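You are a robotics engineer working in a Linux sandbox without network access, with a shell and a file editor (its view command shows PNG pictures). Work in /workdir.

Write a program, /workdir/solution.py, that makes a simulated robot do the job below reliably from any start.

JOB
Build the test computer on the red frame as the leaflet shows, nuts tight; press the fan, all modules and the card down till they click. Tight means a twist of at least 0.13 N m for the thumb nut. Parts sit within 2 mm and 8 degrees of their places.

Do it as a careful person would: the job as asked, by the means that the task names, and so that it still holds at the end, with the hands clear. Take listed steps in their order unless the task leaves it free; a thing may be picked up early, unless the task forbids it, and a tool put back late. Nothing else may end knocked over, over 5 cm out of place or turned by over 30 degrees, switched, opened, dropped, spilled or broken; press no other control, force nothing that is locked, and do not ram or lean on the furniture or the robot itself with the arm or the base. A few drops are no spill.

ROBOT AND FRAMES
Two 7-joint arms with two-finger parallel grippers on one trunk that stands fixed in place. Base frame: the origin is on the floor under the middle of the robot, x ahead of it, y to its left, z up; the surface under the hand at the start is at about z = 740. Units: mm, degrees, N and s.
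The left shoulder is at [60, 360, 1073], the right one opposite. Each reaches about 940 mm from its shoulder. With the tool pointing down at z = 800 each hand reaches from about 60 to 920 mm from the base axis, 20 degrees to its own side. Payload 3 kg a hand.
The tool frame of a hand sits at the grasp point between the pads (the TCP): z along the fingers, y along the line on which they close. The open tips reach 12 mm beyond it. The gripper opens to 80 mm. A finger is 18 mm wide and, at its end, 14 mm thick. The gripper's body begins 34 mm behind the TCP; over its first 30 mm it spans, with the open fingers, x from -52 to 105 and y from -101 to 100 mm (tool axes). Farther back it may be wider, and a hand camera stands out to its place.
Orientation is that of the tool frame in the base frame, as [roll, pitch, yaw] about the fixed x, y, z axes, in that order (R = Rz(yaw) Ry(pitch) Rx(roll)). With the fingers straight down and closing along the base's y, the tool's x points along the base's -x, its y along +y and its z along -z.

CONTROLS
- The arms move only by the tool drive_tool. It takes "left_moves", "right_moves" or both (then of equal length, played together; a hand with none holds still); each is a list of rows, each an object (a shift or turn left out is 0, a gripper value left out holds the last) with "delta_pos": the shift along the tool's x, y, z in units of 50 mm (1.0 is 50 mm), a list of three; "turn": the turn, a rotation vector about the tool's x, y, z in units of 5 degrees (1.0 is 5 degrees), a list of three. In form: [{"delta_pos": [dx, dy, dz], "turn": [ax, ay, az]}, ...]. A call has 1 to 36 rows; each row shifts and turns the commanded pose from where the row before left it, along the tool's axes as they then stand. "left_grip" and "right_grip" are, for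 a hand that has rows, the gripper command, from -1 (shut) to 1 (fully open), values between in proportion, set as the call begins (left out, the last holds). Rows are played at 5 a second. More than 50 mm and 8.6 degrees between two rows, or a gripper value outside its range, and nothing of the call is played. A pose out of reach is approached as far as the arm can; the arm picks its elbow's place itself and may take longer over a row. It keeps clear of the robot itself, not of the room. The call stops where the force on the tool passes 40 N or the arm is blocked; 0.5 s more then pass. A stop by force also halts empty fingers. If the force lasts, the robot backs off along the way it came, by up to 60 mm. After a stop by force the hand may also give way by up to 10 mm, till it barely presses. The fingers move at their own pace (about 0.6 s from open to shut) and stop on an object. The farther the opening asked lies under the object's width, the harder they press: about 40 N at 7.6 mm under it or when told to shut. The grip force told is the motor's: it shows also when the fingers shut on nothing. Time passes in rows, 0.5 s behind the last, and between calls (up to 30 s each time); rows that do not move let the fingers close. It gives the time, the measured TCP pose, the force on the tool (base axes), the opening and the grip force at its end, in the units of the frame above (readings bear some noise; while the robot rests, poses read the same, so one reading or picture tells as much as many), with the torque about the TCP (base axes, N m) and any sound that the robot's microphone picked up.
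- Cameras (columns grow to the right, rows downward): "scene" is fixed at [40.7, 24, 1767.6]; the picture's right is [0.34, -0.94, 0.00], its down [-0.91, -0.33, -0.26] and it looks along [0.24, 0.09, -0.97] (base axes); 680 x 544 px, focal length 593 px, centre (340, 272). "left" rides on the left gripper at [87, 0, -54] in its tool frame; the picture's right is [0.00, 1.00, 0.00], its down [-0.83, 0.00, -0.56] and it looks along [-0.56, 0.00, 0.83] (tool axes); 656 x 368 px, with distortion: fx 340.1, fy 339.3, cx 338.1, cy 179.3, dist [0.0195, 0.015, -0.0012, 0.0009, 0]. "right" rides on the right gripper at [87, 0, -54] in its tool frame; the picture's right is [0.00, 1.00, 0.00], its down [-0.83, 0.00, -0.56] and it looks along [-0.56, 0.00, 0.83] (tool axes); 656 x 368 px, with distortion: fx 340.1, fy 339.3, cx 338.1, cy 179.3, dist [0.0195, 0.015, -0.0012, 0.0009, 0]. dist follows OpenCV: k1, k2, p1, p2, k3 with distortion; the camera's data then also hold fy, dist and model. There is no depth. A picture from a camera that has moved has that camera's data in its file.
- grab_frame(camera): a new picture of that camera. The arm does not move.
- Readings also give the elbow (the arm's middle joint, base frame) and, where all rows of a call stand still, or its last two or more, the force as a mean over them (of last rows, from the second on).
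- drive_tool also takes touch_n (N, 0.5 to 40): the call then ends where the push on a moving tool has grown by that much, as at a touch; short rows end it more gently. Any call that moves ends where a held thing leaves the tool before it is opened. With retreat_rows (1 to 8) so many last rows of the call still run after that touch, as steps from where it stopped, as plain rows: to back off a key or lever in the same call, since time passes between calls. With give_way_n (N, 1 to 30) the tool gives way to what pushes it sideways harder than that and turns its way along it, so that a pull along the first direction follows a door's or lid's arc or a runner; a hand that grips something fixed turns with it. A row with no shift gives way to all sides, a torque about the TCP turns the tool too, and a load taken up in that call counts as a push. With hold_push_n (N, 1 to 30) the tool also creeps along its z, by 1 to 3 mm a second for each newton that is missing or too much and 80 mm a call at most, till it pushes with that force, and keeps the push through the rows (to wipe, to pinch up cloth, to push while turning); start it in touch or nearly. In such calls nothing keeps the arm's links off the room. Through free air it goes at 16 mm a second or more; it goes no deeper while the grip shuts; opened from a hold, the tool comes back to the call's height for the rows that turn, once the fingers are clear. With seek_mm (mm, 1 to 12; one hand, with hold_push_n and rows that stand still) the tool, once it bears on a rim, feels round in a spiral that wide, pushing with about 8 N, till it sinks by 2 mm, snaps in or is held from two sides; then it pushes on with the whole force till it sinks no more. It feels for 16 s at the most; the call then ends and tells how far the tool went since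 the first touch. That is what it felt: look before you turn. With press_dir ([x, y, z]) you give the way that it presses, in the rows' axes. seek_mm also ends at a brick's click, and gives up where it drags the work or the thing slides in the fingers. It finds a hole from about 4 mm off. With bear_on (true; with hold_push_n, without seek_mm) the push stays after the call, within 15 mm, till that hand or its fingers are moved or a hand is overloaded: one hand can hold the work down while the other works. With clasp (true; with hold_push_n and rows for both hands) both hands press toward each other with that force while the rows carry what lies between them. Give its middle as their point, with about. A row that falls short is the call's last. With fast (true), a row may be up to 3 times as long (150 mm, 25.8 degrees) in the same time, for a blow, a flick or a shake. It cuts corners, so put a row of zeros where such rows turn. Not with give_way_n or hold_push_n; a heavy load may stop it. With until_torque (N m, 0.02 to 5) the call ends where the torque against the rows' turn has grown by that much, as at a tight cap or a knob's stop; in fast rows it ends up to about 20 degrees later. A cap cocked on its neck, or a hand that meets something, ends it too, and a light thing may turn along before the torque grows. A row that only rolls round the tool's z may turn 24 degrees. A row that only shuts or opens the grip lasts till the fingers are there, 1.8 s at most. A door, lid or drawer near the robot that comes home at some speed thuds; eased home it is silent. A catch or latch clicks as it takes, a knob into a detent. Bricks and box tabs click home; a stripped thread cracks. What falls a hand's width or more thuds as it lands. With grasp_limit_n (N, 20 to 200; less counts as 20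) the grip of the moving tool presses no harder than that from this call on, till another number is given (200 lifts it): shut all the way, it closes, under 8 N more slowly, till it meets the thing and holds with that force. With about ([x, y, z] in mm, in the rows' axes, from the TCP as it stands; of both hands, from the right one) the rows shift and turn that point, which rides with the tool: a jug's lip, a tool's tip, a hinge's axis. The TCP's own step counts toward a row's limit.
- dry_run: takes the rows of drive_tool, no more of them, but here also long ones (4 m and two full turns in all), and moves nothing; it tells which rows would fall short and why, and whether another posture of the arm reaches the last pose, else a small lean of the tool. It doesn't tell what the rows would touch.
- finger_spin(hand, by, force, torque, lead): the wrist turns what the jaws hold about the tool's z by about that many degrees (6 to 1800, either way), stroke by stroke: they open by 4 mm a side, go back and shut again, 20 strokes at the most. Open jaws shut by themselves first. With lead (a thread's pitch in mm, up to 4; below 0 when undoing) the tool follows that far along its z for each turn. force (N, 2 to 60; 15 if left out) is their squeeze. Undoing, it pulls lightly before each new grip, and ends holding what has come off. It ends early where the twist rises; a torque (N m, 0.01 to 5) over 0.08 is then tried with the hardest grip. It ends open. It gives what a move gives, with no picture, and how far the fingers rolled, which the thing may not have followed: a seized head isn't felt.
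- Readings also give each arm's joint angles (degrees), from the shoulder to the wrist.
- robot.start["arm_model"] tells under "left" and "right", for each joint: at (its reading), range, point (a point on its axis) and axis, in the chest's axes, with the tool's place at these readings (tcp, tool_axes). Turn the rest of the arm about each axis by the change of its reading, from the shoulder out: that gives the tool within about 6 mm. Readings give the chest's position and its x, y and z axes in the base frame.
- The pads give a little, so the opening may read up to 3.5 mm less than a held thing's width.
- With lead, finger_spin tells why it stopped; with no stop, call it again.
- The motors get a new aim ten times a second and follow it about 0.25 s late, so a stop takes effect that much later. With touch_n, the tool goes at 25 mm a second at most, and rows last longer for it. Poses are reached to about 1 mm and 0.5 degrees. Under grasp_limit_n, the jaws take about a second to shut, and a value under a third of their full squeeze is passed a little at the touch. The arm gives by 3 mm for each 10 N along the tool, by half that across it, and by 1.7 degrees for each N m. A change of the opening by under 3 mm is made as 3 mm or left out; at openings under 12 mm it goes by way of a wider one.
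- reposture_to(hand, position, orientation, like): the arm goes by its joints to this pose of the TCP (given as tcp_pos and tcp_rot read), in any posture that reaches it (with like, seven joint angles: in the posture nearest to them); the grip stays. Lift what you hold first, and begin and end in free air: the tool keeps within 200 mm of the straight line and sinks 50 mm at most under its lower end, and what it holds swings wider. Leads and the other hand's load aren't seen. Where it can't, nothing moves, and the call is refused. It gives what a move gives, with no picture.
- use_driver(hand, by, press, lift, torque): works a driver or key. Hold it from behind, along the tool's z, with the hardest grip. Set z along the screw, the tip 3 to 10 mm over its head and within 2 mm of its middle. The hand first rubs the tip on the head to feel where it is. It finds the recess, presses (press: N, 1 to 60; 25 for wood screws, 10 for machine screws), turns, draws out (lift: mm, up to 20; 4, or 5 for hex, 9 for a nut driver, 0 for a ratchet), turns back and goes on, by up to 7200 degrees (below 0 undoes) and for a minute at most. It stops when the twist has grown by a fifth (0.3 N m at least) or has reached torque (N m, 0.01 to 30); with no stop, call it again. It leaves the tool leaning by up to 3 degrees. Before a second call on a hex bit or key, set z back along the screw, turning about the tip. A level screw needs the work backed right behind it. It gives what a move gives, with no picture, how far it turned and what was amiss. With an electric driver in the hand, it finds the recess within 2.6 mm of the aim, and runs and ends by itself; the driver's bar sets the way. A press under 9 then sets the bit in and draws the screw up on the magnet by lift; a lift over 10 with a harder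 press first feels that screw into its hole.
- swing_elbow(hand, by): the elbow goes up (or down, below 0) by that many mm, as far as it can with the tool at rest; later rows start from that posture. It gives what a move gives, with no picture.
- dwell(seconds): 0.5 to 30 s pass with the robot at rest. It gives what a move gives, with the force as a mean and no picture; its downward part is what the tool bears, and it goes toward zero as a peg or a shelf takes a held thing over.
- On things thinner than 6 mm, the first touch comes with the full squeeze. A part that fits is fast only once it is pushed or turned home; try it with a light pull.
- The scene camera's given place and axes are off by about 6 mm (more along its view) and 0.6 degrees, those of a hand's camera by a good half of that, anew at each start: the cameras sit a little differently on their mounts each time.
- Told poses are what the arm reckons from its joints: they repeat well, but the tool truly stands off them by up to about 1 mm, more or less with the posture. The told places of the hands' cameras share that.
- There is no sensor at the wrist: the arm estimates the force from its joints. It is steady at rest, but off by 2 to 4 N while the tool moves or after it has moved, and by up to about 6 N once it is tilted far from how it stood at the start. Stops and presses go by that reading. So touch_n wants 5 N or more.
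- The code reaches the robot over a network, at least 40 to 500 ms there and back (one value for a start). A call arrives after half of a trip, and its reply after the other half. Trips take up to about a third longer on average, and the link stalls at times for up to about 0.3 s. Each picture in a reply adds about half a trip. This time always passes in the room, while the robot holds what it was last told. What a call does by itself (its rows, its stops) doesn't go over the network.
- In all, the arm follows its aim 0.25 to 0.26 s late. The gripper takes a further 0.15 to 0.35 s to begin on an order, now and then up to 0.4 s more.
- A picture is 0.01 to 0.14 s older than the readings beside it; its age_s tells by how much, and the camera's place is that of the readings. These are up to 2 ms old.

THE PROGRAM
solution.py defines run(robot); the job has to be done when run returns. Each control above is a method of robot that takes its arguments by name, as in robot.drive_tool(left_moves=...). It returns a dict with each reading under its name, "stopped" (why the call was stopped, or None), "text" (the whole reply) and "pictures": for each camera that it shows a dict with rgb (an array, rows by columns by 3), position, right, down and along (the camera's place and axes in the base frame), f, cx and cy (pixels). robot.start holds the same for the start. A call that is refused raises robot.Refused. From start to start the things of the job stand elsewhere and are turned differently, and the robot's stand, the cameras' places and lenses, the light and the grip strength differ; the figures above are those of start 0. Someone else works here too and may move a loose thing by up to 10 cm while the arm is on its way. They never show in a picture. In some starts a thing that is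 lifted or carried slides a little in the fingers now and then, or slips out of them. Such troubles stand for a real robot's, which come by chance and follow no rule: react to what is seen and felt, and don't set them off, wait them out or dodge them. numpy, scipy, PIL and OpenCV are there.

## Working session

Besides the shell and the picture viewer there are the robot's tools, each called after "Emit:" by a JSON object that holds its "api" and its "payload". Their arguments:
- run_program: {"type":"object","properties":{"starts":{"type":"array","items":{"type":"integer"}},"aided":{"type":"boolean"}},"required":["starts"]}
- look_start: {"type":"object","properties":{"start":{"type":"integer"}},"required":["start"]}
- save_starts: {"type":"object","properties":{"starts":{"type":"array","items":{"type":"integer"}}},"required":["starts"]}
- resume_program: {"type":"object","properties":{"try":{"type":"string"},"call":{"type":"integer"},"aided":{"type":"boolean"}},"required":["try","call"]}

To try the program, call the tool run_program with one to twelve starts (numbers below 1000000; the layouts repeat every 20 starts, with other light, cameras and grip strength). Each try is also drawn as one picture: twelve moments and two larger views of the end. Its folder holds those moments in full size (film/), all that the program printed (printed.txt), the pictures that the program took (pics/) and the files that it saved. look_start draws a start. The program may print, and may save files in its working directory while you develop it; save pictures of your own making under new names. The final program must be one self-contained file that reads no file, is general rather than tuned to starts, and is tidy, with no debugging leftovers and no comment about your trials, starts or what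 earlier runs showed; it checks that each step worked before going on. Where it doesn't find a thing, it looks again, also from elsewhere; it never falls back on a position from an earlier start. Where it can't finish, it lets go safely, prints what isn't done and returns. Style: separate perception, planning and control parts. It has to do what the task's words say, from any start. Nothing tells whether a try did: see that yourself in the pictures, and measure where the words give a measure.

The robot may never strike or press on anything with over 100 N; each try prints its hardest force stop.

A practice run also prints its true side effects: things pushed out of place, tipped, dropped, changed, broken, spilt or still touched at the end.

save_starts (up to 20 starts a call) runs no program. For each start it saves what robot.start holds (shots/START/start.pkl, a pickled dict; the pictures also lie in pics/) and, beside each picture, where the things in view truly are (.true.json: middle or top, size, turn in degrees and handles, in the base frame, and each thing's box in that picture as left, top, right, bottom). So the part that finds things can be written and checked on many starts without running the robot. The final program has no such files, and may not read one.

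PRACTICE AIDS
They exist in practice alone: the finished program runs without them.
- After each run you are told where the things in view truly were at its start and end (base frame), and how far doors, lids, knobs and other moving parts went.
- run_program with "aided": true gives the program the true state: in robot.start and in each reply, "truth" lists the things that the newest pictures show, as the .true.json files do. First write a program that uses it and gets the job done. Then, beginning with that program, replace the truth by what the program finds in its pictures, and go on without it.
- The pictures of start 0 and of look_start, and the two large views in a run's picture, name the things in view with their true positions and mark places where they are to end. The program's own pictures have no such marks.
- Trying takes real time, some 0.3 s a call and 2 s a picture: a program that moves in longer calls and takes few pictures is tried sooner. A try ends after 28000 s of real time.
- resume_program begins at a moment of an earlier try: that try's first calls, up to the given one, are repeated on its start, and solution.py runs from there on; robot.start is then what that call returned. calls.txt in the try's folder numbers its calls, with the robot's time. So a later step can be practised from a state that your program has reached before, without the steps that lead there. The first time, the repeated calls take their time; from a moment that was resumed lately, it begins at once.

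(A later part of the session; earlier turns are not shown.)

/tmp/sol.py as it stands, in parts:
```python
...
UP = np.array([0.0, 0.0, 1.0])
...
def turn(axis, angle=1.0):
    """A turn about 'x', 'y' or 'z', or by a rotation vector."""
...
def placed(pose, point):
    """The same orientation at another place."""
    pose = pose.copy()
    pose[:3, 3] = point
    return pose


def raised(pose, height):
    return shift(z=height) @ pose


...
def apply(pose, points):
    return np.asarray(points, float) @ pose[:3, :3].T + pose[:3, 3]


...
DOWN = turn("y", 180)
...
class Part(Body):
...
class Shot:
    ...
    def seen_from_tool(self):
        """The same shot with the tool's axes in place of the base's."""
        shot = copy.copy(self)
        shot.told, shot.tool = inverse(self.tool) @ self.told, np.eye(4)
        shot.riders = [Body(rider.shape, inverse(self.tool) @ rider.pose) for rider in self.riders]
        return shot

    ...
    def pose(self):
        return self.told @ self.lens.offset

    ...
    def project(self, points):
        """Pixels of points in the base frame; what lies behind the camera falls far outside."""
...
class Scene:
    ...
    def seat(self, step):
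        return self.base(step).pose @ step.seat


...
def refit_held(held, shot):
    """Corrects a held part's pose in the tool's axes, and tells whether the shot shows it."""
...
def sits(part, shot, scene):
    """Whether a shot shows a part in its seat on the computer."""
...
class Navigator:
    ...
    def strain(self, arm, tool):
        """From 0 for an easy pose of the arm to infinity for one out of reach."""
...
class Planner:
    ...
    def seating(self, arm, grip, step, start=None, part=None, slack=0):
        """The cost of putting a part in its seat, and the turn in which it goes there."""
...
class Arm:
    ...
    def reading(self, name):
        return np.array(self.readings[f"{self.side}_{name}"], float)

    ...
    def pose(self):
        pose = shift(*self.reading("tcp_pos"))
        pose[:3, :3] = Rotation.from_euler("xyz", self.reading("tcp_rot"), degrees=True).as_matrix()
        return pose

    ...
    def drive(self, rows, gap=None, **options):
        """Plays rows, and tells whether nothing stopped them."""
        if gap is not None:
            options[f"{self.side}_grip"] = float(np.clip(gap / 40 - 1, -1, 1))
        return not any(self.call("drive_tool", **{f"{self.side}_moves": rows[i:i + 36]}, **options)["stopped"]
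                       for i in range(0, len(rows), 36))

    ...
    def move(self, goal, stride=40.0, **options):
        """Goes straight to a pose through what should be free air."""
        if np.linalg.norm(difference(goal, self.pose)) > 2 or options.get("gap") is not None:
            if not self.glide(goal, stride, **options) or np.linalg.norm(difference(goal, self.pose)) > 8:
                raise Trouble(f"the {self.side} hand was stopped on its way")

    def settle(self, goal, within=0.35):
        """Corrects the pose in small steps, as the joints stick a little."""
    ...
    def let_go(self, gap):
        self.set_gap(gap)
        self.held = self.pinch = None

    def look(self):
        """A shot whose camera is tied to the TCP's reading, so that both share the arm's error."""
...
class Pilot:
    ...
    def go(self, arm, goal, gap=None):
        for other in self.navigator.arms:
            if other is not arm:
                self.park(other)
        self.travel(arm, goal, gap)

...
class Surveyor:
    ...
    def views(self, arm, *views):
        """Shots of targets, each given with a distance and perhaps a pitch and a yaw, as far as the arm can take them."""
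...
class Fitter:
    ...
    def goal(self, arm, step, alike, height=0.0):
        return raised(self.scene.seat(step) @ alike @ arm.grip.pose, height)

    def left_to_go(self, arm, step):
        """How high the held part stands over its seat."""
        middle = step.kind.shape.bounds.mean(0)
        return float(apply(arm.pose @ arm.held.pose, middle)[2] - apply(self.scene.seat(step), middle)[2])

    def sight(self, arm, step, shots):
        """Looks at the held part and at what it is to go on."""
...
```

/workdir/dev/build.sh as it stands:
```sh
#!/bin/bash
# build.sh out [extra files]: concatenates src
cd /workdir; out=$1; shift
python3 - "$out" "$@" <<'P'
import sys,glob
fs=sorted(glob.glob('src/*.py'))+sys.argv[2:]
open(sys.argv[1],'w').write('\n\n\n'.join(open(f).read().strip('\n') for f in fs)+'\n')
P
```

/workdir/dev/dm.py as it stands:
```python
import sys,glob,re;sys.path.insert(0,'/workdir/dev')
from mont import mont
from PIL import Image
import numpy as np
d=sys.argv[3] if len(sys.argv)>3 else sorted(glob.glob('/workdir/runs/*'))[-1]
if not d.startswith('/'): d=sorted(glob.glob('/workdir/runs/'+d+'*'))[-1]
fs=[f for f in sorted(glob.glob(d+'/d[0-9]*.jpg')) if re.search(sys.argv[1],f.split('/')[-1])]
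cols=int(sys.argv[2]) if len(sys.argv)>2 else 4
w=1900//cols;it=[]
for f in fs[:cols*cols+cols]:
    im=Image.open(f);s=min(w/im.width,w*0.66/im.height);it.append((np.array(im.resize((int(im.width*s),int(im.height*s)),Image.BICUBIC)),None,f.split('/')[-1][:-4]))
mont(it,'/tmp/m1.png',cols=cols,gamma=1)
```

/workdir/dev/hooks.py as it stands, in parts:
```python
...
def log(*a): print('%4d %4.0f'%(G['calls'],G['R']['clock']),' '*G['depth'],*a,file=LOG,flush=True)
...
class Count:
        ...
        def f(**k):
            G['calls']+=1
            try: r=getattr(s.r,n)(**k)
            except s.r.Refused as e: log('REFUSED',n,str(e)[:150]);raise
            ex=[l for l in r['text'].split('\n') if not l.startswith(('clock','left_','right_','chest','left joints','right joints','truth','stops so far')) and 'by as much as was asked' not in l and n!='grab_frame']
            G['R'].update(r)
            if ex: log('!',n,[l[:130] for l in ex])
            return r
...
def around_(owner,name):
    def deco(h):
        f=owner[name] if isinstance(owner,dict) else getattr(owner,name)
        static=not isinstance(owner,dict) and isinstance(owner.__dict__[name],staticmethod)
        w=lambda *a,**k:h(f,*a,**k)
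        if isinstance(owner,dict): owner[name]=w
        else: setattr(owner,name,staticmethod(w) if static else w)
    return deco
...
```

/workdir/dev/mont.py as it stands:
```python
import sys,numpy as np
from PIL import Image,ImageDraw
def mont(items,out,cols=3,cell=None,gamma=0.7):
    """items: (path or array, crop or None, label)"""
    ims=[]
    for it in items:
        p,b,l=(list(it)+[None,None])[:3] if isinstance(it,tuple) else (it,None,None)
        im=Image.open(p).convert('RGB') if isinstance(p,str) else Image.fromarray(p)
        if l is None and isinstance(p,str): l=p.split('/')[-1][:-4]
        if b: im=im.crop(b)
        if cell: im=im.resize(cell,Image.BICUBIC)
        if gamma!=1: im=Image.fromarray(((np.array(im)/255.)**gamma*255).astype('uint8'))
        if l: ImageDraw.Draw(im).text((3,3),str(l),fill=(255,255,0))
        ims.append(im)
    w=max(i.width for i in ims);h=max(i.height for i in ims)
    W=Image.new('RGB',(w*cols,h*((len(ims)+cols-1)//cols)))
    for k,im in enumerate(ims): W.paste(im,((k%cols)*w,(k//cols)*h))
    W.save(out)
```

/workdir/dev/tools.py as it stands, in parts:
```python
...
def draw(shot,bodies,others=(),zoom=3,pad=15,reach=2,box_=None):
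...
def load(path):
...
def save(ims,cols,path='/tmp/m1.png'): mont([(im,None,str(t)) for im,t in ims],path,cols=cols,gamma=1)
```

```bash
cd /workdir && cat > /tmp/x3.py <<'E'
def creep(s,arm,step,stepmm,limit,n=40):
    z=arm.pose[2,3];arm.clicked=False
    for i in range(n):
        arm.drive([{'delta_pos':(-UP@arm.pose[:3,:3]*stepmm/50).tolist()},{},{},{}])
        log('  creep left %.1f'%(s.left_to_go(arm,step) if arm.held else arm.pose[2,3]),arm.pose[:2,3],'F',arm.reading('force'),'T',arm.reading('ft_torque').tolist(),arm.gap)
        if arm.clicked or arm.reading('force')[2]>limit or G.get('stop'): break
@around_(Arm,'call')
def _(f,arm,c,**k):
    r=f(arm,c,**k);G['stop']=r['stopped'];return r
def tr():
    log([(t['name'],t['centre'],t['tilt'],t['yaw'],t['foot_top_z']) for t in G['R']['truth'] if 'memory' in t['name'] or 'board' in t['name']])
@around_(Fitter,'put')
def _(f,s,arm,step):
    cost,alike=s.planner.seating(arm,arm.grip,step,arm.pose)
    s.pilot.go(arm,s.goal(arm,step,alike,step.mouth+45));shots=s.sight(arm,step,[])
    arm.move(s.goal(arm,step,alike,step.mouth+5),stride=20);s.sight(arm,step,shots)
    arm.settle(s.goal(arm,step,alike,step.mouth+2))
    creep(s,arm,step,1.0,36)
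    s.sight(arm,step,[]);log('left',s.left_to_go(arm,step));tr()
    arm.let_go(12.5);arm.move(raised(arm.pose,15),stride=5);arm.move(raised(arm.pose,35))
    part=Part(step.kind,s.scene.seat(step));sits(part,arm.look(),s.scene);tr()
    for sh in s.surveyor.views(arm,(part.middle,150,45,90),(part.middle,150,45,-90)): sits(part,sh,s.scene);tr()
    top=placed(s.scene.seat(step)@turn('z',180)@DOWN@turn('z',180),apply(s.scene.seat(step),(0,0,31.5+12+8)))
    if s.planner.strain(arm,top)==np.inf: top=top@turn('z',180)
    s.pilot.go(arm,raised(top,30),0);arm.settle(top);log('tips at',arm.pose[2,3]-12-s.scene.seat(step)[2,3]-31.5)
    creep(s,arm,step,1.5,42)
    arm.move(raised(arm.pose,50));sits(part,arm.look(),s.scene);tr()
    raise SystemExit
E
dev/mk SCREW=0 RESUME=runs/027_start49/state13.pk EXTRA=/tmp/x3.py
```

```text
(no output)
```

Emit:
{"api": "resume_program", "payload": {"try": "027_start49", "call": 428, "aided": true}}

```text
start 49: the program ran to its end; ended at 1010 s after 107 calls; force stops 1, the hardest at 40 N; side effects: none; picture: runs/028_start49/film.png
truly, at the start (base frame, mm): nylon spacer middle [488.0, 124.0, 754.0], turned 25.0 degrees; nylon spacer middle [503.0, 179.0, 754.0], turned -178.0 degrees; nylon spacer middle [421.0, -20.0, 746.0], turned 38.0 degrees; nylon spacer middle [428.0, 66.0, 746.0], turned 126.0 degrees; blue main board middle [705.0, 448.0, 765.0], turned 94.0 degrees; processor middle [491.0, 410.0, 757.0], turned -85.0 degrees; alloy heat sink middle [565.0, 411.0, 763.0], turned -104.0 degrees; test drive middle [666.0, -182.0, 783.0], turned -90.0 degrees; clock cell middle [616.0, -225.0, 758.0], turned 0.0 degrees; thumb nut middle [421.0, 174.0, 749.0], turned -134.0 degrees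; thumb nut middle [535.0, 255.0, 755.0], turned -24.0 degrees; thumb nut middle [493.0, 252.0, 755.0], turned 62.0 degrees; thumb nut middle [505.0, -241.0, 755.0], turned -83.0 degrees; cooler fan middle [429.0, -250.0, 754.0], turned -13.0 degrees; green memory module middle [661.0, -80.0, 764.0], turned 0.0 degrees; green memory module middle [661.0, -126.0, 764.0], turned 0.0 degrees
truly, at the end (base frame, mm): nylon spacer middle [704.0, 206.0, 764.0], turned -148.0 degrees; blue main board middle [626.0, 127.0, 785.0], turned -90.0 degrees; test drive middle [666.0, -182.0, 783.0], turned -90.0 degrees; clock cell middle [651.0, -225.0, 758.0], turned -180.0 degrees; thumb nut middle [704.0, 206.0, 783.0], turned 51.0 degrees; green memory module middle [661.0, -126.0, 769.0], turned 0.0 degrees; power module middle [473.0, -138.0, 768.0], turned -90.0 degrees; yellow duster middle [635.0, -465.0, 762.0], its own corners [[688.0, -409.0, 741.0], [733.0, -494.0, 743.0], [603.0, -432.0, 792.0], [583.0, -389.0, 741.0]], 20% lying open
Stopped: the left hand was stopped on its way. Not put in: memory module, memory module, drive, card, power module.
```

```bash
cd /workdir; cut -c1-250 runs/028_*/log.txt | head -80
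```

```text
 428  838  === step 13 memory module real 848
 428  838   take module [660.9 -79.8 763.6] t0 left cost 3.8 lean 0 open 18  
 432  845   reloc module 0.72 [ 0.4 -0.4  0.3  0.   0.3  0.1] t0 TRUE[-0.3  0.1  0.1] t0 y0.0
 434  848   reloc module 0.63 [ 0.2  0.1 -0.1 -0.4 -0.1 -0.1] t0 TRUE[-0.5 -0.1  0.2] t0 y0.0
 437  854   closed gap 4.7 [ 0.1 -0.2 -0.2] F [ 1.1  0.7 -0.5]
 442  862   held 0.69 [ 0.2 -0.1 -0.  -0.2  0.3  0. ] [ 0.1 -0.1 39.3]
 442  862   base board 0.73 [ 0.1  0.   0.2 -0. ] total [ 0.4 -0.4  0.8  0.2]
 444  865   held 0.71 [ 0.1  0.  -0.  -0.   0.1  0. ] [ 0.2 -0.1 39.3]
 444  865   base board 0.61 [-0.  0. -0. -0.] total [ 0.4 -0.4  0.8  0.2]
 446  870     creep left 8.8 [670.2 127.8] F [ 1.4  0.3 -0.2] T [-0.14, 0.18, -0.01] 4.7
 447  872     creep left 8.0 [670.3 128.2] F [1.7 0.2 0. ] T [-0.06, 0.31, -0.01] 4.7
 448  873     creep left 7.7 [670.3 128.2] F [1.5 0.2 2.1] T [-0.05, 0.3, -0.01] 4.7
 449  875     creep left 6.9 [670.5 128. ] F [1.7 0.5 3.4] T [-0.08, 0.3, -0.05] 4.7
 450  877     creep left 6.8 [670.5 128. ] F [1.2 0.7 4.6] T [-0.07, 0.32, -0.05] 4.7
 451  878     creep left 6.1 [670.6 127.7] F [0.9 0.7 5.2] T [-0.03, 0.3, -0.04] 4.7
 452  880     creep left 6.0 [670.7 127.7] F [0.4 1.  6.6] T [-0.02, 0.32, -0.03] 4.7
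 453  882     creep left 5.9 [670.9 127.6] F [-0.2  1.4  8.6] T [-0.03, 0.32, -0.04] 4.7
 454  883     creep left 5.8 [670.8 127.5] F [0.8 2.2 9.8] T [0.0, 0.3, -0.04] 4.7
 455  885     creep left 5.0 [670.7 127.6] F [ 0.6  2.  10.4] T [0.01, 0.29, -0.04] 4.7
 456  887     creep left 5.0 [670.8 127.6] F [ 0.2  2.3 11.6] T [0.03, 0.31, -0.04] 4.7
 457  888     creep left 5.0 [670.9 127.5] F [-0.3  2.5 13.5] T [0.04, 0.32, -0.04] 4.7
 458  890     creep left 4.9 [671.2 127.5] F [-0.6  2.8 15.4] T [0.04, 0.35, -0.04] 4.7
 459  892     creep left 4.8 [671.3 127.5] F [-0.7  1.5 16.9] T [0.0, 0.34, -0.04] 4.7
 460  894     creep left 2.6 [671.1 128. ] F [-0.1  2.  14.5] T [-0.19, 0.3, -0.05] 4.7
 461  895     creep left 2.5 [671.2 128. ] F [-2.   3.2 17.6] T [-0.14, 0.39, -0.07] 4.7
 462  897     creep left 2.5 [671.2 127.9] F [-1.9  3.2 17.7] T [-0.12, 0.38, -0.06] 4.7
 463  899     creep left 2.5 [671.4 127.9] F [-2.8  3.4 19.4] T [-0.09, 0.38, -0.06] 4.7
 464  900     creep left 2.5 [671.4 127.9] F [-1.6  4.3 20.9] T [-0.06, 0.35, -0.08] 4.7
 465  902     creep left 2.5 [671.4 127.9] F [-2.3  4.6 22.8] T [-0.06, 0.37, -0.07] 4.7
 466  904     creep left 2.4 [671.5 127.8] F [-2.7  4.8 24.6] T [-0.04, 0.39, -0.08] 4.8
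 467  905     creep left 2.5 [672.  127.8] F [-3.3  5.2 26.5] T [-0.01, 0.41, -0.07] 4.8
 468  907     creep left 2.4 [672.  127.8] F [-3.1  3.7 27.8] T [-0.03, 0.4, -0.08] 4.8
 469  909     creep left 2.0 [672.1 127.7] F [-3.9  4.1 29.8] T [-0.05, 0.37, -0.04] 4.8
 470  911     creep left 1.8 [672.1 127.9] F [-4.6  4.4 31.6] T [-0.06, 0.38, -0.04] 4.8
 471  912     creep left 1.7 [672.3 127.9] F [-5.3  4.4 33.5] T [-0.05, 0.4, -0.03] 4.8
 472  914   ! drive_tool ['heard: snap']
 472  914     creep left -0.5 [672.3 127. ] F [-5.3  2.8 31.5] T [0.04, 0.37, 0.02] 4.9
 473  914   held 0.43 [-0.1 -0.  -0.  -0.  -0.  -0. ] [ 0.1 -0.1 39.3]
 473  914   base board 0.58 [ 0.4 -0.4 -0.1 -0.1] total [ 0.8 -0.8  0.7  0.1]
 473  914   left -0.4284081798796251
 473  914   [('blue main board', [627.0, 127.0, 785.0], 0, -90.0, [770.0, 800.0]), ('green memory module', [671.0, 127.0, 788.0], 3, -90.0, [772.0, 804.0]), ('green memory module', [661.0, -126.0, 764.0], 0, 0.0, [748.0, 780.0])]
 475  920   TROUBLE Trouble the left hand was stopped on its way
 475  920   take module [ 661.6 -126.   763.8] t0 left cost 4.2 lean 0 open 18  
 479  927   reloc module 0.74 [-0.6 -0.   0.3 -0.1  0.5 -0. ] t0 TRUE[-0.1 -0.  -0.1] t0 y0.0
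 481  931   reloc module 0.74 [ 0.6 -0.2  0.1  0.3 -0.3  0.1] t0 TRUE[-0.6  0.3 -0.2] t0 y0.0
 484  936   closed gap 4.7 [-0.3  0.3  0.3] F [-0.1  0.1 -0.6]
 489  945   held 0.67 [ 0.3 -0.1 -0.  -0.1  0.3 -0. ] [-0.2 -0.1 39.7]
 489  945   base board 0.71 [-1.4  0.1 -0.   0.1] total [-0.6 -0.7  0.7  0.2]
 490  949   TROUBLE Trouble the left hand was stopped on its way
 491  949   held 0.64 [ 0.1 -0.1 -0.  -0.1  1.1  0.1] [-0.1 -0.1 39.7]
 492  951   TROUBLE Trouble the left hand was stopped on its way
 493  951   held 0.69 [ 0.2 -0.  -0.  -0.1  0.3  0.1] [ 0.1 -0.2 39.7]
 495  953   held 0.61 [ 0. -0. -0. -0.  0. -0.] [ 0.1 -0.2 39.6]
 495  953   base board 0.68 [ 0.  -0.2  0.  -0. ] total [-0.6 -0.9  0.7  0.1]
 496  956   TROUBLE Trouble the left hand was stopped on its way
 497  956   held 0.67 [ 0.4 -0.   0.  -0.   0.8 -0. ] [ 0.5 -0.2 39.6]
 498  958   TROUBLE Trouble the left hand was stopped on its way
 499  958   held 0.71 [ 0.3  0.1  0.   0.1 -0.5 -0. ] [ 0.8 -0.1 39.7]
 501  960   held 0.74 [ 0.  0. -0.  0.  0.  0.] [ 0.9 -0.1 39.7]
 501  960   base board 0.66 [ 0.4 -0.2  0.   0. ] total [-0.1 -1.1  0.7  0.2]
 502  963   TROUBLE Trouble the left hand was stopped on its way
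 503  963   held 0.62 [ 0.1 -0.1 -0.  -0.1  1.  -0.1] [ 1.  -0.2 39.6]
 504  965   TROUBLE Trouble the left hand was stopped on its way
 505  965   held 0.72 [ 0.1  0.  -0.   0.   0.1  0.1] [ 1.1 -0.2 39.6]
 507  967   held 0.68 [-0. -0. -0. -0.  0.  0.] [ 1.  -0.2 39.6]
 507  967   base board 0.71 [ 0.   0.5  0.  -0. ] total [-0.1 -0.6  0.7  0.2]
 508  970   TROUBLE Trouble the left hand was stopped on its way
 509  970   held 0.69 [ 0.3  0.  -0.  -0.   0.6  0.1] [ 1.3 -0.2 39.6]
 510  972   TROUBLE Trouble the left hand was stopped on its way
 511  972   held 0.70 [ 0.2 -0.   0.  -0.  -0.  -0. ] [ 1.5 -0.2 39.6]
 513  974   held 0.66 [-0.1  0.  -0.  -0.  -0.1 -0. ] [ 1.4 -0.2 39.6]
 513  974   base board 0.72 [-0.   0.1  0.1  0.1] total [-0.1 -0.6  0.9  0.3]
 514  977   TROUBLE Trouble the left hand was stopped on its way
 515  977   held 0.66 [ 0.3  0.   0.   0.   0.6 -0. ] [ 1.7 -0.2 39.6]
 516  979   TROUBLE Trouble the left hand was stopped on its way
 517  979   held 0.69 [ 0.2 -0.  -0.  -0.  -0.2  0. ] [ 1.9 -0.2 39.6]
 519  981   held 0.62 [-0.  -0.   0.   0.  -0.1 -0. ] [ 1.9 -0.2 39.6]
 519  981   base board 0.67 [-0.1  0.  -0.1 -0. ] total [-0.2 -0.5  0.8  0.3]
 520  983   ! drive_tool ['stopped in row 3 (left hand): the force on the tool passed its limit at 40 N (the readings are from after the stop); the commanded']
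 520  983   TROUBLE Trouble the left hand was stopped on its way
```

```bash
cd /workdir
awk '$1>=345 && $1<=500' runs/027_start44/log.txt | cut -c1-170; dev/py dev/dm.py 'd0(35|36|37|38|39|40).*cell' 4 027_start44
```

```text
 348  575   base board 0.67 [-1.1  0.3 -0.2  0.2] total [ 0.6 -1.5 -0.4 -0.1]
 348  575   sits True 0.59 [ 0.3 -0.9 -0.6] t3.0 TRUE[0.9 0.5 0.1] t0 y-90.0
 348  575  === step 10 clock cell real 811
 348  575   take cell [ 567.2 -174.3  759.1] t0 left cost 4.2 lean 29 open 16  
 352  582   reloc cell 0.67 [-1.5 -0.9 -1.1 -0.1  0.5 -1.3] t0 TRUE[0.3 0.1 0. ] t1 y0.0
 352  582   take cell [ 565.7 -175.1  758. ] t0 left cost 4.7 lean 29 open 16  
 356  591   reloc cell 0.58 [ 0.5  0.1 -0.2 -0.3 -0.9  1. ] t0 TRUE[-0.1 -0.1  0.2] t1 y0.0
 358  594   reloc cell 0.56 [-0.3  0.1  0.2 -0.   0.1 -0.2] t0 TRUE[ 0.2 -0.2 -0.1] t1 y0.0
 362  599   closed gap 16.2 [-12.8  -0.6  21. ] F [-0.2 -0.8 -2.8]
 362  599   TROUBLE Lost the fingers missed the clock cell
 369  612   stock - [] +  n 18
 369  612   take cell [ 565.8 -174.8  758.1] t0 right cost 4.3 lean 30 open 16  
 372  620   reloc cell 0.69 [ 0.2  0.   0.4 -0.   0.8 -0. ] t0 TRUE[-0.1 -0.2 -0.5] t1 y0.0
 374  622   reloc cell 0.67 [-0.1 -0.1  0.1  0.2 -0.6  0.1] t0 TRUE[ 0.  -0.1 -0.6] t1 y0.0
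 377  626   closed gap 1.8 [-0.   0.1  0.5] F [-0.3 -1.3  0.5]
 382  635   held 0.43 [ 1.7  0.  -0.4  0.  26.3  0. ] [-8.3  0.  24.9]
 382  635   base board 0.64 [0.1 1.1 0.7 0. ] total [ 0.7 -0.4  0.3 -0.1]
 384  639   held 0.24 [-0.2  0.  -0.1 -0.   0.2  0. ] [-8.5  0.  24.9]
 384  639   TROUBLE Lost the clock cell is no longer in the hand
 391  652   stock - [] +  n 17
 394  661   ! drive_tool ['heard: thud']
 397  664   stock - [] + cell(553,-265 t0 s50) n 18
 397  664   take cell [ 554.  -265.3  749.3] t0 right cost 1.5 lean 0 open 16  
 400  670   reloc cell 0.47 [-2.4 -1.7 -0.3 -1.8  0.   8.7] t2 TRUE[49.4 90.7  9. ] t4 y-179.0
 402  673   reloc cell 0.25 [ 0.5 -0.4 -0.6 -0.7  0.2 -1.1] t3 TRUE[48.9 91.   9.6] t4 y-179.0
 405  677   closed gap 0.0 [ 0.1 -0.2 -0.7] F [0.1 0.4 1.1]
 410  684   held 0.16 [ -7.4  -0.1  -1.6  -0.  -24.   -0. ] [-7.3 -0.1 22.2]
 410  684   TROUBLE Lost the clock cell is no longer in the hand
 416  694   stock - [] + cell(545,244 t0 s31) n 18
 422  705   stock - ['cell'] +  n 17
 430  721   stock - [] + cell(565,-173 t0 s62) n 18
 430  721   take cell [ 565.9 -173.9  758.5] t0 right cost 4.4 lean 30 open 16  
 433  727   reloc cell 0.28 [-0.  -0.5  0.1  0.1  0.4  0.4] t0 TRUE[35.1 -1.6 -0.6] t4 y-179.0
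 435  730   reloc cell 0.42 [-0.  -0.4  0.1  2.2 -0.4 -0. ] t1 TRUE[35.1 -0.8 -0.7] t4 y-179.0
 440  736   closed gap 16.2 [-13.   -0.8  21.3] F [ 0.9 -1.3 -0.1]
 440  736   TROUBLE Lost the fingers missed the clock cell
 446  745   stock - [] +  n 18
 446  745   take cell [ 565.9 -175.2  758.7] t1 right cost 7.9 lean 30 open 16  
 449  751   reloc cell 0.46 [-0.1  0.5 -0.2 -4.1  0.3  0.1] t2 TRUE[35.2 -2.  -0.5] t4 y-179.0
 451  754   reloc cell 0.39 [ 0.2 -0.4  0.1  3.5 -0.2 -0.1] t1 TRUE[35.  -0.9 -0.6] t4 y-179.0
 457  761   closed gap 16.2 [-12.1   0.   21.5] F [-0.2 -1.3  1.1]
 457  761   TROUBLE Lost the fingers missed the clock cell
 463  770   stock - [] +  n 18
 463  770   take cell [ 566.  -175.1  758.6] t1 left cost 9.0 lean 29 open 16  
 467  780   reloc cell 0.17 [ 0.  -0.3 -0.5  0.2  0.   0.2] t1 TRUE[35.  -0.6 -0.1] t4 y-179.0
 469  783   reloc cell 0.17 [-0.4  0.4 -0.1 -1.6  0.  -0.2] t0 TRUE[35.4 -1.3 -0. ] t4 y-179.0
 472  786   ! drive_tool ['stopped in row 1 (left hand): the force on the tool passed its limit at 40 N (the readings are from after the stop); the commanded']
 472  786   closed gap 0.0 [-0.5  0.4  0.3] F [ 1.7 -1.5 -4.2]
 477  795   held 0.33 [-15.4  -0.1   1.1  -0.  -39.7  -0. ] [-5.8 -0.1 26.4]
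 477  795   base board 0.68 [ 0.1 -0.7 -0.5  0. ] total [ 0.8 -1.2 -0.2 -0.1]
 479  800   held 0.44 [3.8 0.1 0.7 0.  7.7 0. ] [-2.  -0.  27.1]
 479  800   base board 0.56 [ 0.  -0.1 -0.1 -0. ] total [ 0.8 -1.2 -0.3 -0.1]
 484  808   push 14 left -2.1 from (-0.2 0.5|0.1 0.2 -0.11) to (0.1 0.3|0.2 0.1 -0.16) F [-0.3  0.5  6.7] gap 0.0
 488  812   base board 0.69 [ 0.1 -0.   0.2  0. ] total [ 0.9 -1.3 -0.1 -0.1]
 488  812   sits False 0.32 [ 0.9 -0.2  0.9] t30.1 TRUE[  68.6 -377.7  -23.4] t4 y-179.0
 492  818   base board 0.59 [ 0.1  0.1  0.  -0. ] total [ 1.  -1.2 -0.1 -0.1]
 492  818   sits False 0.50 [-0.   1.   1.3] t29.2 TRUE[  68.5 -377.8  -23.5] t4 y-179.0
 496  823   base board 0.70 [-0.1 -0.1 -0.   0.1] total [ 0.9 -1.3 -0.1 -0. ]
 496  823   sits False 0.38 [ 0.3  0.2 -0.1] t29.9 TRUE[  68.6 -377.6  -23.5] t4 y-179.0
 496  823   TROUBLE Lost the clock cell does not sit in its seat
```

View /tmp/m1.png

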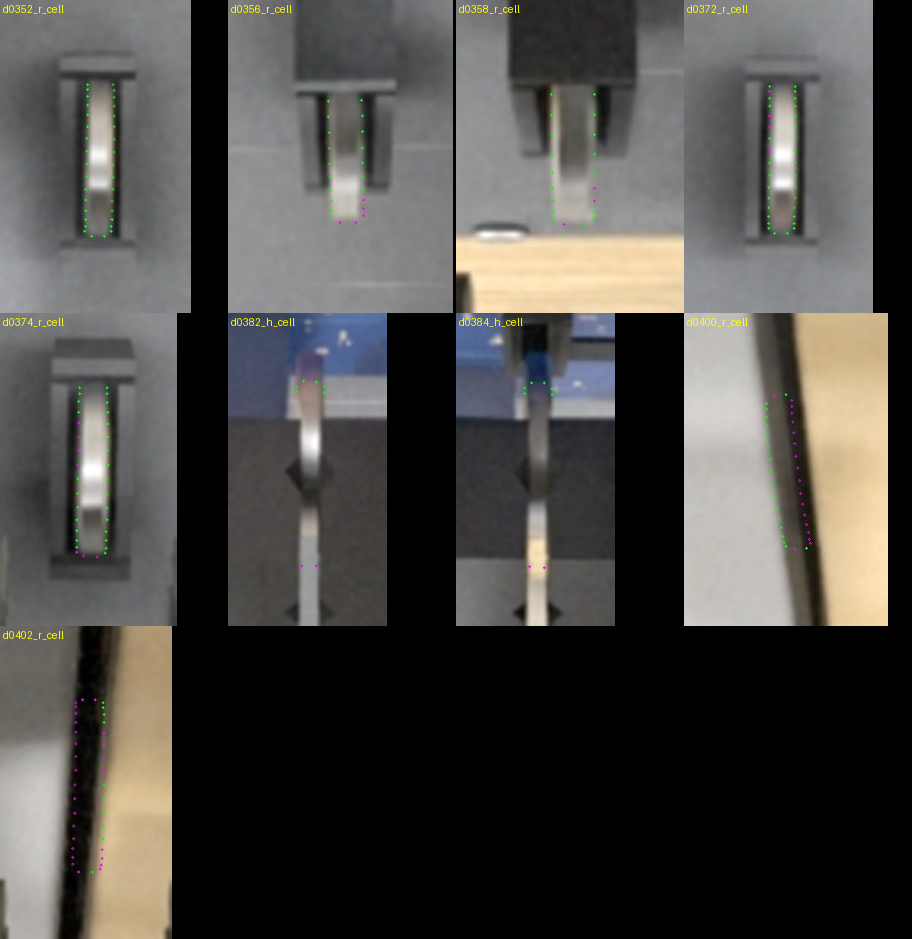

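```bash
cd /workdir && cat > /tmp/a1.py <<'E'
from tools import *
ims=[]
for n in ('reloc0352','reloc0372','reloc0433','reloc0467'):
    part,s,scene,_=load('027_start44/'+n)
    c=s.project(part.middle).astype(int)
    ims.append((draw(s,[],zoom=2,box_=(max(c[0]-110,0),0,c[0]+110,368)),n))
save(ims,4)
E
dev/py /tmp/a1.py; awk '$1>=378 && $1<=400' runs/027_start44/calls.txt | tr '\n' ';'
```

```text
378 627.8 s drive_tool;379 629.3 s drive_tool;380 633.5 s reposture_to;381 634.7 s drive_tool;382 634.8 s grab_frame;383 639.1 s drive_tool;384 639.3 s grab_frame;385 640.9 s drive_tool;386 644.0 s reposture_to;387 647.1 s reposture_to;388 649.4 s drive_tool;389 649.5 s grab_frame;390 651.8 s reposture_to;391 651.9 s grab_frame;392 657.0 s reposture_to;393 659.8 s reposture_to;394 661.4 s drive_tool;395 661.5 s grab_frame;396 663.7 s reposture_to;397 663.8 s grab_frame;398 668.6 s reposture_to;399 670.3 s drive_tool;400 670.4 s grab_frame;
```

View /tmp/m1.png

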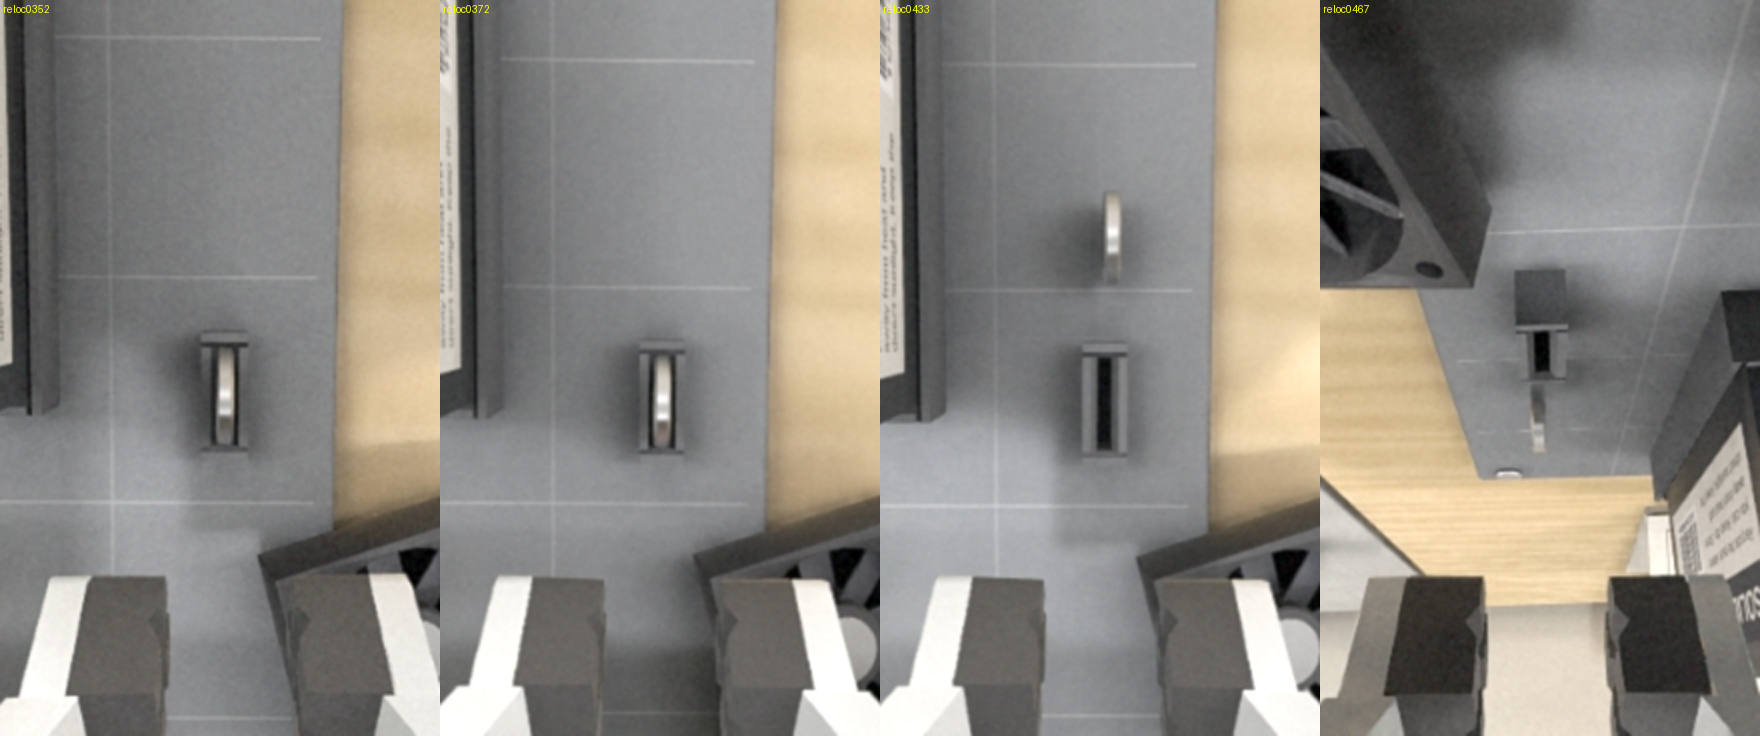

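```bash
cd /workdir && awk '($1>=186 && $1<=215) || ($1>=250&&$1<=290)' runs/027_start44/log.txt | cut -c1-190; echo; awk '($1>=196 && $1<=315)' runs/027_start46/log.txt | grep -v -E "held|base board|REFUSED" | cut -c1-190; echo; grep -E "stock|take" runs/027_start57/log.txt | head -8 | cut -c1-500
```

```text
 188  308   base board 0.73 [-0.2 -0.1 -0.1  0.2] total [ 1.4 -1.7 -0.5 -0.2]
 188  308   sits False 0.63 [0.1 0.  3.7] t0.2 TRUE[ 0.  -0.4  4.4] t0 y172.0
 188  308  === step 7 thumb nut real 466
 188  308   take nut [372.2  90.2 747.5] t0 left cost 0.7 lean 0 open 33  
 192  313   reloc nut 0.88 [ 0.8 -0.2 -0.   0.   0.   0. ] t0 TRUE[-0.  -0.1 -0.5] t0 y67.0
 194  317   reloc nut 0.76 [-0.   0.1  0.   0.   0.   0. ] t0 TRUE[-0.  -0.2 -0.5] t0 y67.0
 196  320   closed gap 17.6 [ 0.1 -0.   1.1] F [ 0.8 -0.1 -0.8]
 197  322   ! drive_tool ['stopped in row 6 (left hand): the held thing left the tool; the commanded pose is now the measured one']
 197  322   TROUBLE Trouble the left hand was stopped on its way
 198  322   held 0.01 [ 0. -0.  0. -0. -0.  0.] [ 0.1 -0.  11.1]
 198  322   TROUBLE in recovery the thumb nut is no longer in the hand
 204  329   stock - [] + nut(366,107 t89 s79) n 18
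 204  329   take nut [583.7 382.1 758. ] t89 left cost 11.6 lean 29 open 33 rest 
 207  339   reloc nut 0.61 [-1.   1.1  0.  -0.   0.  -1.7] t89 TRUE[ 0.3 -1.1 -1. ] t90 y26.0
 209  343   reloc nut 0.40 [ 0.1 -0.  -0.   0.  -0.   0.2] t89 TRUE[ 0.2 -1.1 -1. ] t90 y26.0
 211  346   closed gap 17.6 [ 0.1  0.2 -0.2] F [ 1.3 -2.5 -2.7]
 252  414   held 0.64 [ 0.1 -0.   0.2  0.   0.2  0. ] [ 0.2 -0.  11.4]
 255  419   take nut [420.7 118.3 758. ] t89 right cost 11.8 lean 29 open 33 rest 
 259  427   reloc nut 0.59 [-0.5  0.7  0.   0.   0.  -1.2] t89 TRUE[ 0.9 -1.1 -1. ] t90 y0.0
 261  431   reloc nut 0.55 [ 0.1 -0.  -0.  -0.  -0.   0.1] t89 TRUE[ 0.8 -1.  -1. ] t90 y0.0
 263  434   closed gap 17.6 [-0.1 -0.1  0.2] F [-1.1  0.4 -0.1]
 265  437   ! drive_tool ['stopped in row 4 (right hand): the held thing left the tool; the commanded pose is now the measured one']
 265  437   TROUBLE Trouble the right hand was stopped on its way
 266  437   held 0.00 [-0. -0. -0. -0.  0. -0.] [ 0.2 -0.  10.1]
 266  437   TROUBLE in recovery the thumb nut is no longer in the hand
 272  448   stock - [] + nut(431,106 t89 s72) n 18
 272  448   take nut [431.6 106.2 758. ] t89 right cost 19.2 lean 0 open 33 rest 
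 277  462   reloc nut 0.77 [ 0.1  0.3  0.   0.  -0.  -0.9] t89 TRUE[ 0.3 -0.5 -1. ] t90 y72.0
 279  466   reloc nut 0.65 [ 0.   0.1  0.  -0.   0.   0.4] t89 TRUE[ 0.2 -0.6 -1. ] t90 y72.0
 281  469   closed gap 17.3 [-0.2 -0.2  0.1] F [0.1 0.3 0.8]
 286  476   held 0.64 [-0.2 -0.1  0.  -0.   0.3 -0. ] [-0.3 -0.1 10.1]
 289  481   take nut [420.8 104.  758. ] t89 right cost 11.7 lean 29 open 33 rest 

 198  322   push 14 left 6.6 from (0.2 -0.1|0.1 0.2 -0.24) to (0.4 0.1|0.1 0.2 -0.24) F [ 1.5 -0.2  1.6] gap 17.4
 198  322   entered False left 6.6 (0.4 0.1|0.1 0.2 -0.24)
 199  332   entered True left 4.6 (-3.1 -0.9|0.0 -0.4 -0.16)
 203  335   sits False 0.70 [0.3 0.4 3.9] t0.6 TRUE[-0.1  1.   3.5] t0 y-68.0
 203  335  === step 8 thumb nut real 528
 203  335   take nut [ 321.8 -293.9  749.5] t89 left cost 20.9 lean 0 open 33 rest 
 213  356   TROUBLE Trouble the left arm found no way
 213  356   take nut [ 321.8 -293.9  749.5] t89 left cost 21.9 lean 0 open 33 rest 
 221  363   TROUBLE Trouble the left arm found no way
 221  363   take nut [ 321.8 -293.9  749.5] t89 right cost 22.9 lean 22 open 33 rest 
 225  374   reloc nut 0.69 [ 0.4  0.2 -0.   0.  -0.   0. ] t89 TRUE[-0.2 -0.3 -0.5] t90 y-103.0
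 227  378   reloc nut 0.44 [ 0.   0.   0.  -0.   0.  -0.1] t89 TRUE[-0.2 -0.3 -0.5] t90 y-103.0
 230  382   closed gap 17.4 [-0.2 -0.1  1.7] F [ 1.8 -1.4 -0.2]
 236  391   take nut [ 372.6 -136.9  757.5] t89 left cost 14.6 lean 37 open 33 rest 
 241  403   reloc nut 0.57 [-0.9 -0.  -0.   0.   0.   0.4] t89 TRUE[ 0.3 -0.1 -0.5] t90 y-90.0
 243  406   reloc nut 0.59 [ 0.   0.1 -0.  -0.   0.  -0.9] t89 TRUE[ 0.3 -0.1 -0.5] t90 y-90.0
 245  409   closed gap 17.4 [ 0.3 -0.3  0.2] F [1.2 0.2 2.1]
 253  422   take nut [ 371.9 -137.4  755. ] t0 left cost 0.0 lean 0 open 33  
 257  428   reloc nut 0.85 [ 0.5  0.6 -0.   0.  -0.   0. ] t0 TRUE[-0.3  0.8 -0. ] t0 y-98.0
 259  432   reloc nut 0.78 [0. 0. 0. 0. 0. 0.] t0 TRUE[-0.3  0.8 -0. ] t0 y-98.0
 261  434   closed gap 17.7 [ 0.3 -0.2  0.1] F [1.3 0.  2.5]
 269  445   push 14 left 3.9 from (-0.3 0.1|0.1 -0.0 -0.04) to (-0.7 -0.1|-0.1 -0.1 -0.04) F [1.3 1.4 1.5] gap 17.7
 273  449   sits False 0.69 [-0.7  0.1  3.8] t0.1 TRUE[-0.7  0.7  3.8] t0 y-97.0
 273  449  === step 9 processor real 659
 273  449   take processor [390.9 309.7 757.1] t1 left cost 1.4 lean 1 open 51  
 277  454   reloc processor 0.59 [ 0.1 -0.5 -0.1  0.  -0.  -0.8] t1 TRUE[ 0.   0.8 -0. ] t0 y-85.0
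 279  456   reloc processor 0.49 [ 0.1 -0.3 -0.1  0.1 -0.   0.1] t1 TRUE[-0.   1.1  0. ] t0 y-85.0
 282  461   closed gap 36.3 [-0.   0.4  0.1] F [1.1 0.9 2.1]
 291  475   push 14 left -0.5 from (0.0 0.1|-0.1 -0.1 -0.03) to (0.6 -0.3|-0.1 -0.5 -0.02) F [-0.9  0.8 11.8] gap 30.6
 295  480   sits False 0.58 [ 1.8 -0.7  1.4] t1.9 TRUE[ 2.4 -0.   1.9] t6 y-89.0
 299  486   sits False 0.84 [1.9 0.2 0.7] t0.8 TRUE[ 2.1 -0.2  2. ] t6 y-89.0
 303  492   sits False 0.74 [1.5 0.7 2.7] t2.0 TRUE[ 2.3 -0.2  1.9] t6 y-89.0
 303  492   TROUBLE Lost the processor does not sit in its seat
 308  499   stock - [] + fan(264,39 t1 s44) processor(520,38 t4 s87) n 18
 314  514   stock - ['fan'] + fan(261,350 t3 s39) n 18
 314  514   TROUBLE Trouble no processor is in sight and within reach

  20   33  stock - [] + board(449,302 t0 s78) drive(466,-232 t0 s79) module(461,-129 t0 s95) module(461,-175 t0 s85) card(203,-206 t80 s56) module(273,-188 t1 s71) sink(263,260 t2 s67) fan(274,-317 t8 s78) processor(291,360 t1 s71) cell(417,-275 t0 s68) nut(222,-9 t0 s80) nut(262,83 t0 s75) nut(560,-155 t0 s73) nut(320,-126 t0 s69) spacer(543,10 t0 s78) spacer(355,412 t0 s77) spacer(326,-215 t0 s68) spacer(336,229 t0 s68) n 18
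  20   33   take spacer [543.   11.  753.8] t0 right cost 1.2 lean 0 open 25  
  39   92   take spacer [336.9 229.7 753.8] t0 right cost 1.2 lean 0 open 25  
  70  168   take spacer [355.3 412.2 745.8] t0 left cost 3.0 lean 0 open 25  
 105  238   stock - [] +  n 18
 111  273   stock - [] +  n 18
 117  309   stock - ['nut'] + nut(228,-8 t45 s37) n 18
 123  346   stock - ['nut'] + nut(228,-8 t45 s35) n 18
```

```bash
cd /workdir && awk '($1>=282 && $1<=295)' runs/027_start46/log.txt | cut -c1-190; for r in 44 49; do grep -A14 "step 9" runs/027_start$r/log.txt | grep -E "closed|held|push|sits" | cut -c1-170; done; grep stock runs/027_start46/log.txt | head -1 | cut -c1-600;  cat > /tmp/a1.py <<'E'
from tools import *
ims=[]
for n in sorted(glob.glob('/workdir/runs/027_start46/held02[89]*')):
    held,s=load(n);refit_held(held,s);h=s.seen_from_tool()
    ims.append((draw(h,[held],zoom=3,box_=(230,200,440,368)),n[-11:]))
for n in ('seat0295','seat0303'):
    p,s,sc=load('027_start46/'+n);ims.append((draw(s,[p],sc.bodies,zoom=(630,500),pad=30),n))
save(ims,2)
E
dev/py /tmp/a1.py
```

```text
 282  461   closed gap 36.3 [-0.   0.4  0.1] F [1.1 0.9 2.1]
 287  467   held 0.61 [ 0.9  0.1  4.4  0.2  1.2 -0.1] [ 0.6  0.1 15.4]
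 287  467   base board 0.70 [-0.3 -0.3 -0.4 -0.1] total [-0.7  0.   0.3  0.5]
 289  471   held 0.52 [-0.2 -0.1  0.   0.1 -0.  -0.1] [ 0.4  0.  15.4]
 289  471   base board 0.59 [ 0.3  0.1 -0.2  0. ] total [-0.4  0.2  0.1  0.6]
 291  475   push 14 left -0.5 from (0.0 0.1|-0.1 -0.1 -0.03) to (0.6 -0.3|-0.1 -0.5 -0.02) F [-0.9  0.8 11.8] gap 30.6
 295  480   base board 0.70 [-1.2  0.1  0.2 -0.2] total [-1.6  0.2  0.3  0.4]
 295  480   sits False 0.58 [ 1.8 -0.7  1.4] t1.9 TRUE[ 2.4 -0.   1.9] t6 y-89.0
 335  554   closed gap 36.4 [ 0.4  0.1 -0.1] F [ 2.  -0.6 -1.9]
 340  562   held 0.47 [ 0.3  0.   0.1  0.   1.2 -0. ] [ 0.3  0.  10.9]
 342  566   held 0.43 [-0.1  0.1  0.1  0.1  0.2  0.1] [ 0.3  0.1 11. ]
 344  571   push 14 left 0.0 from (-0.2 -0.2|0.3 0.2 0.11) to (0.3 0.0|0.5 -0.2 0.02) F [ 0.2 -0.2 -0.5] gap 36.4
 348  575   sits True 0.59 [ 0.3 -0.9 -0.6] t3.0 TRUE[0.9 0.5 0.1] t0 y-90.0
 305  600   closed gap 36.2 [-0.1  0.1 -0. ] F [ 1.4  0.4 -1. ]
 310  608   held 0.54 [ 0.6 -0.   0.4  0.1  2.7  0. ] [ 0.5 -0.  11.3]
 312  613   held 0.50 [-0.  -0.1  0.1  0.1  0.4  0. ] [ 0.5 -0.1 11.5]
 317  622   push 14 left -0.2 from (0.2 -0.3|-0.2 0.2 -0.15) to (0.9 -0.5|0.0 -0.2 -0.02) F [-3.1  1.3 10. ] gap 36.2
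 321  628   sits True 0.67 [ 0.3 -0.9 -0.3] t3.6 TRUE[ 1.   0.7 -0.4] t0 y-90.0
  20   29  stock - [] + board(549,251 t0 s80) drive(565,-282 t0 s65) module(560,-180 t0 s95) module(560,-226 t0 s80) card(468,-311 t88 s65) module(372,-238 t0 s61) sink(355,85 t0 s69) processor(390,309 t1 s76) cell(515,-325 t0 s62) nut(381,167 t0 s80) nut(321,-293 t89 s71) nut(352,-135 t0 s70) nut(322,-48 t0 s64) spacer(449,383 t0 s79) spacer(401,-111 t0 s64) spacer(421,152 t0 s64) spacer(322,216 t0 s63) n 17
```

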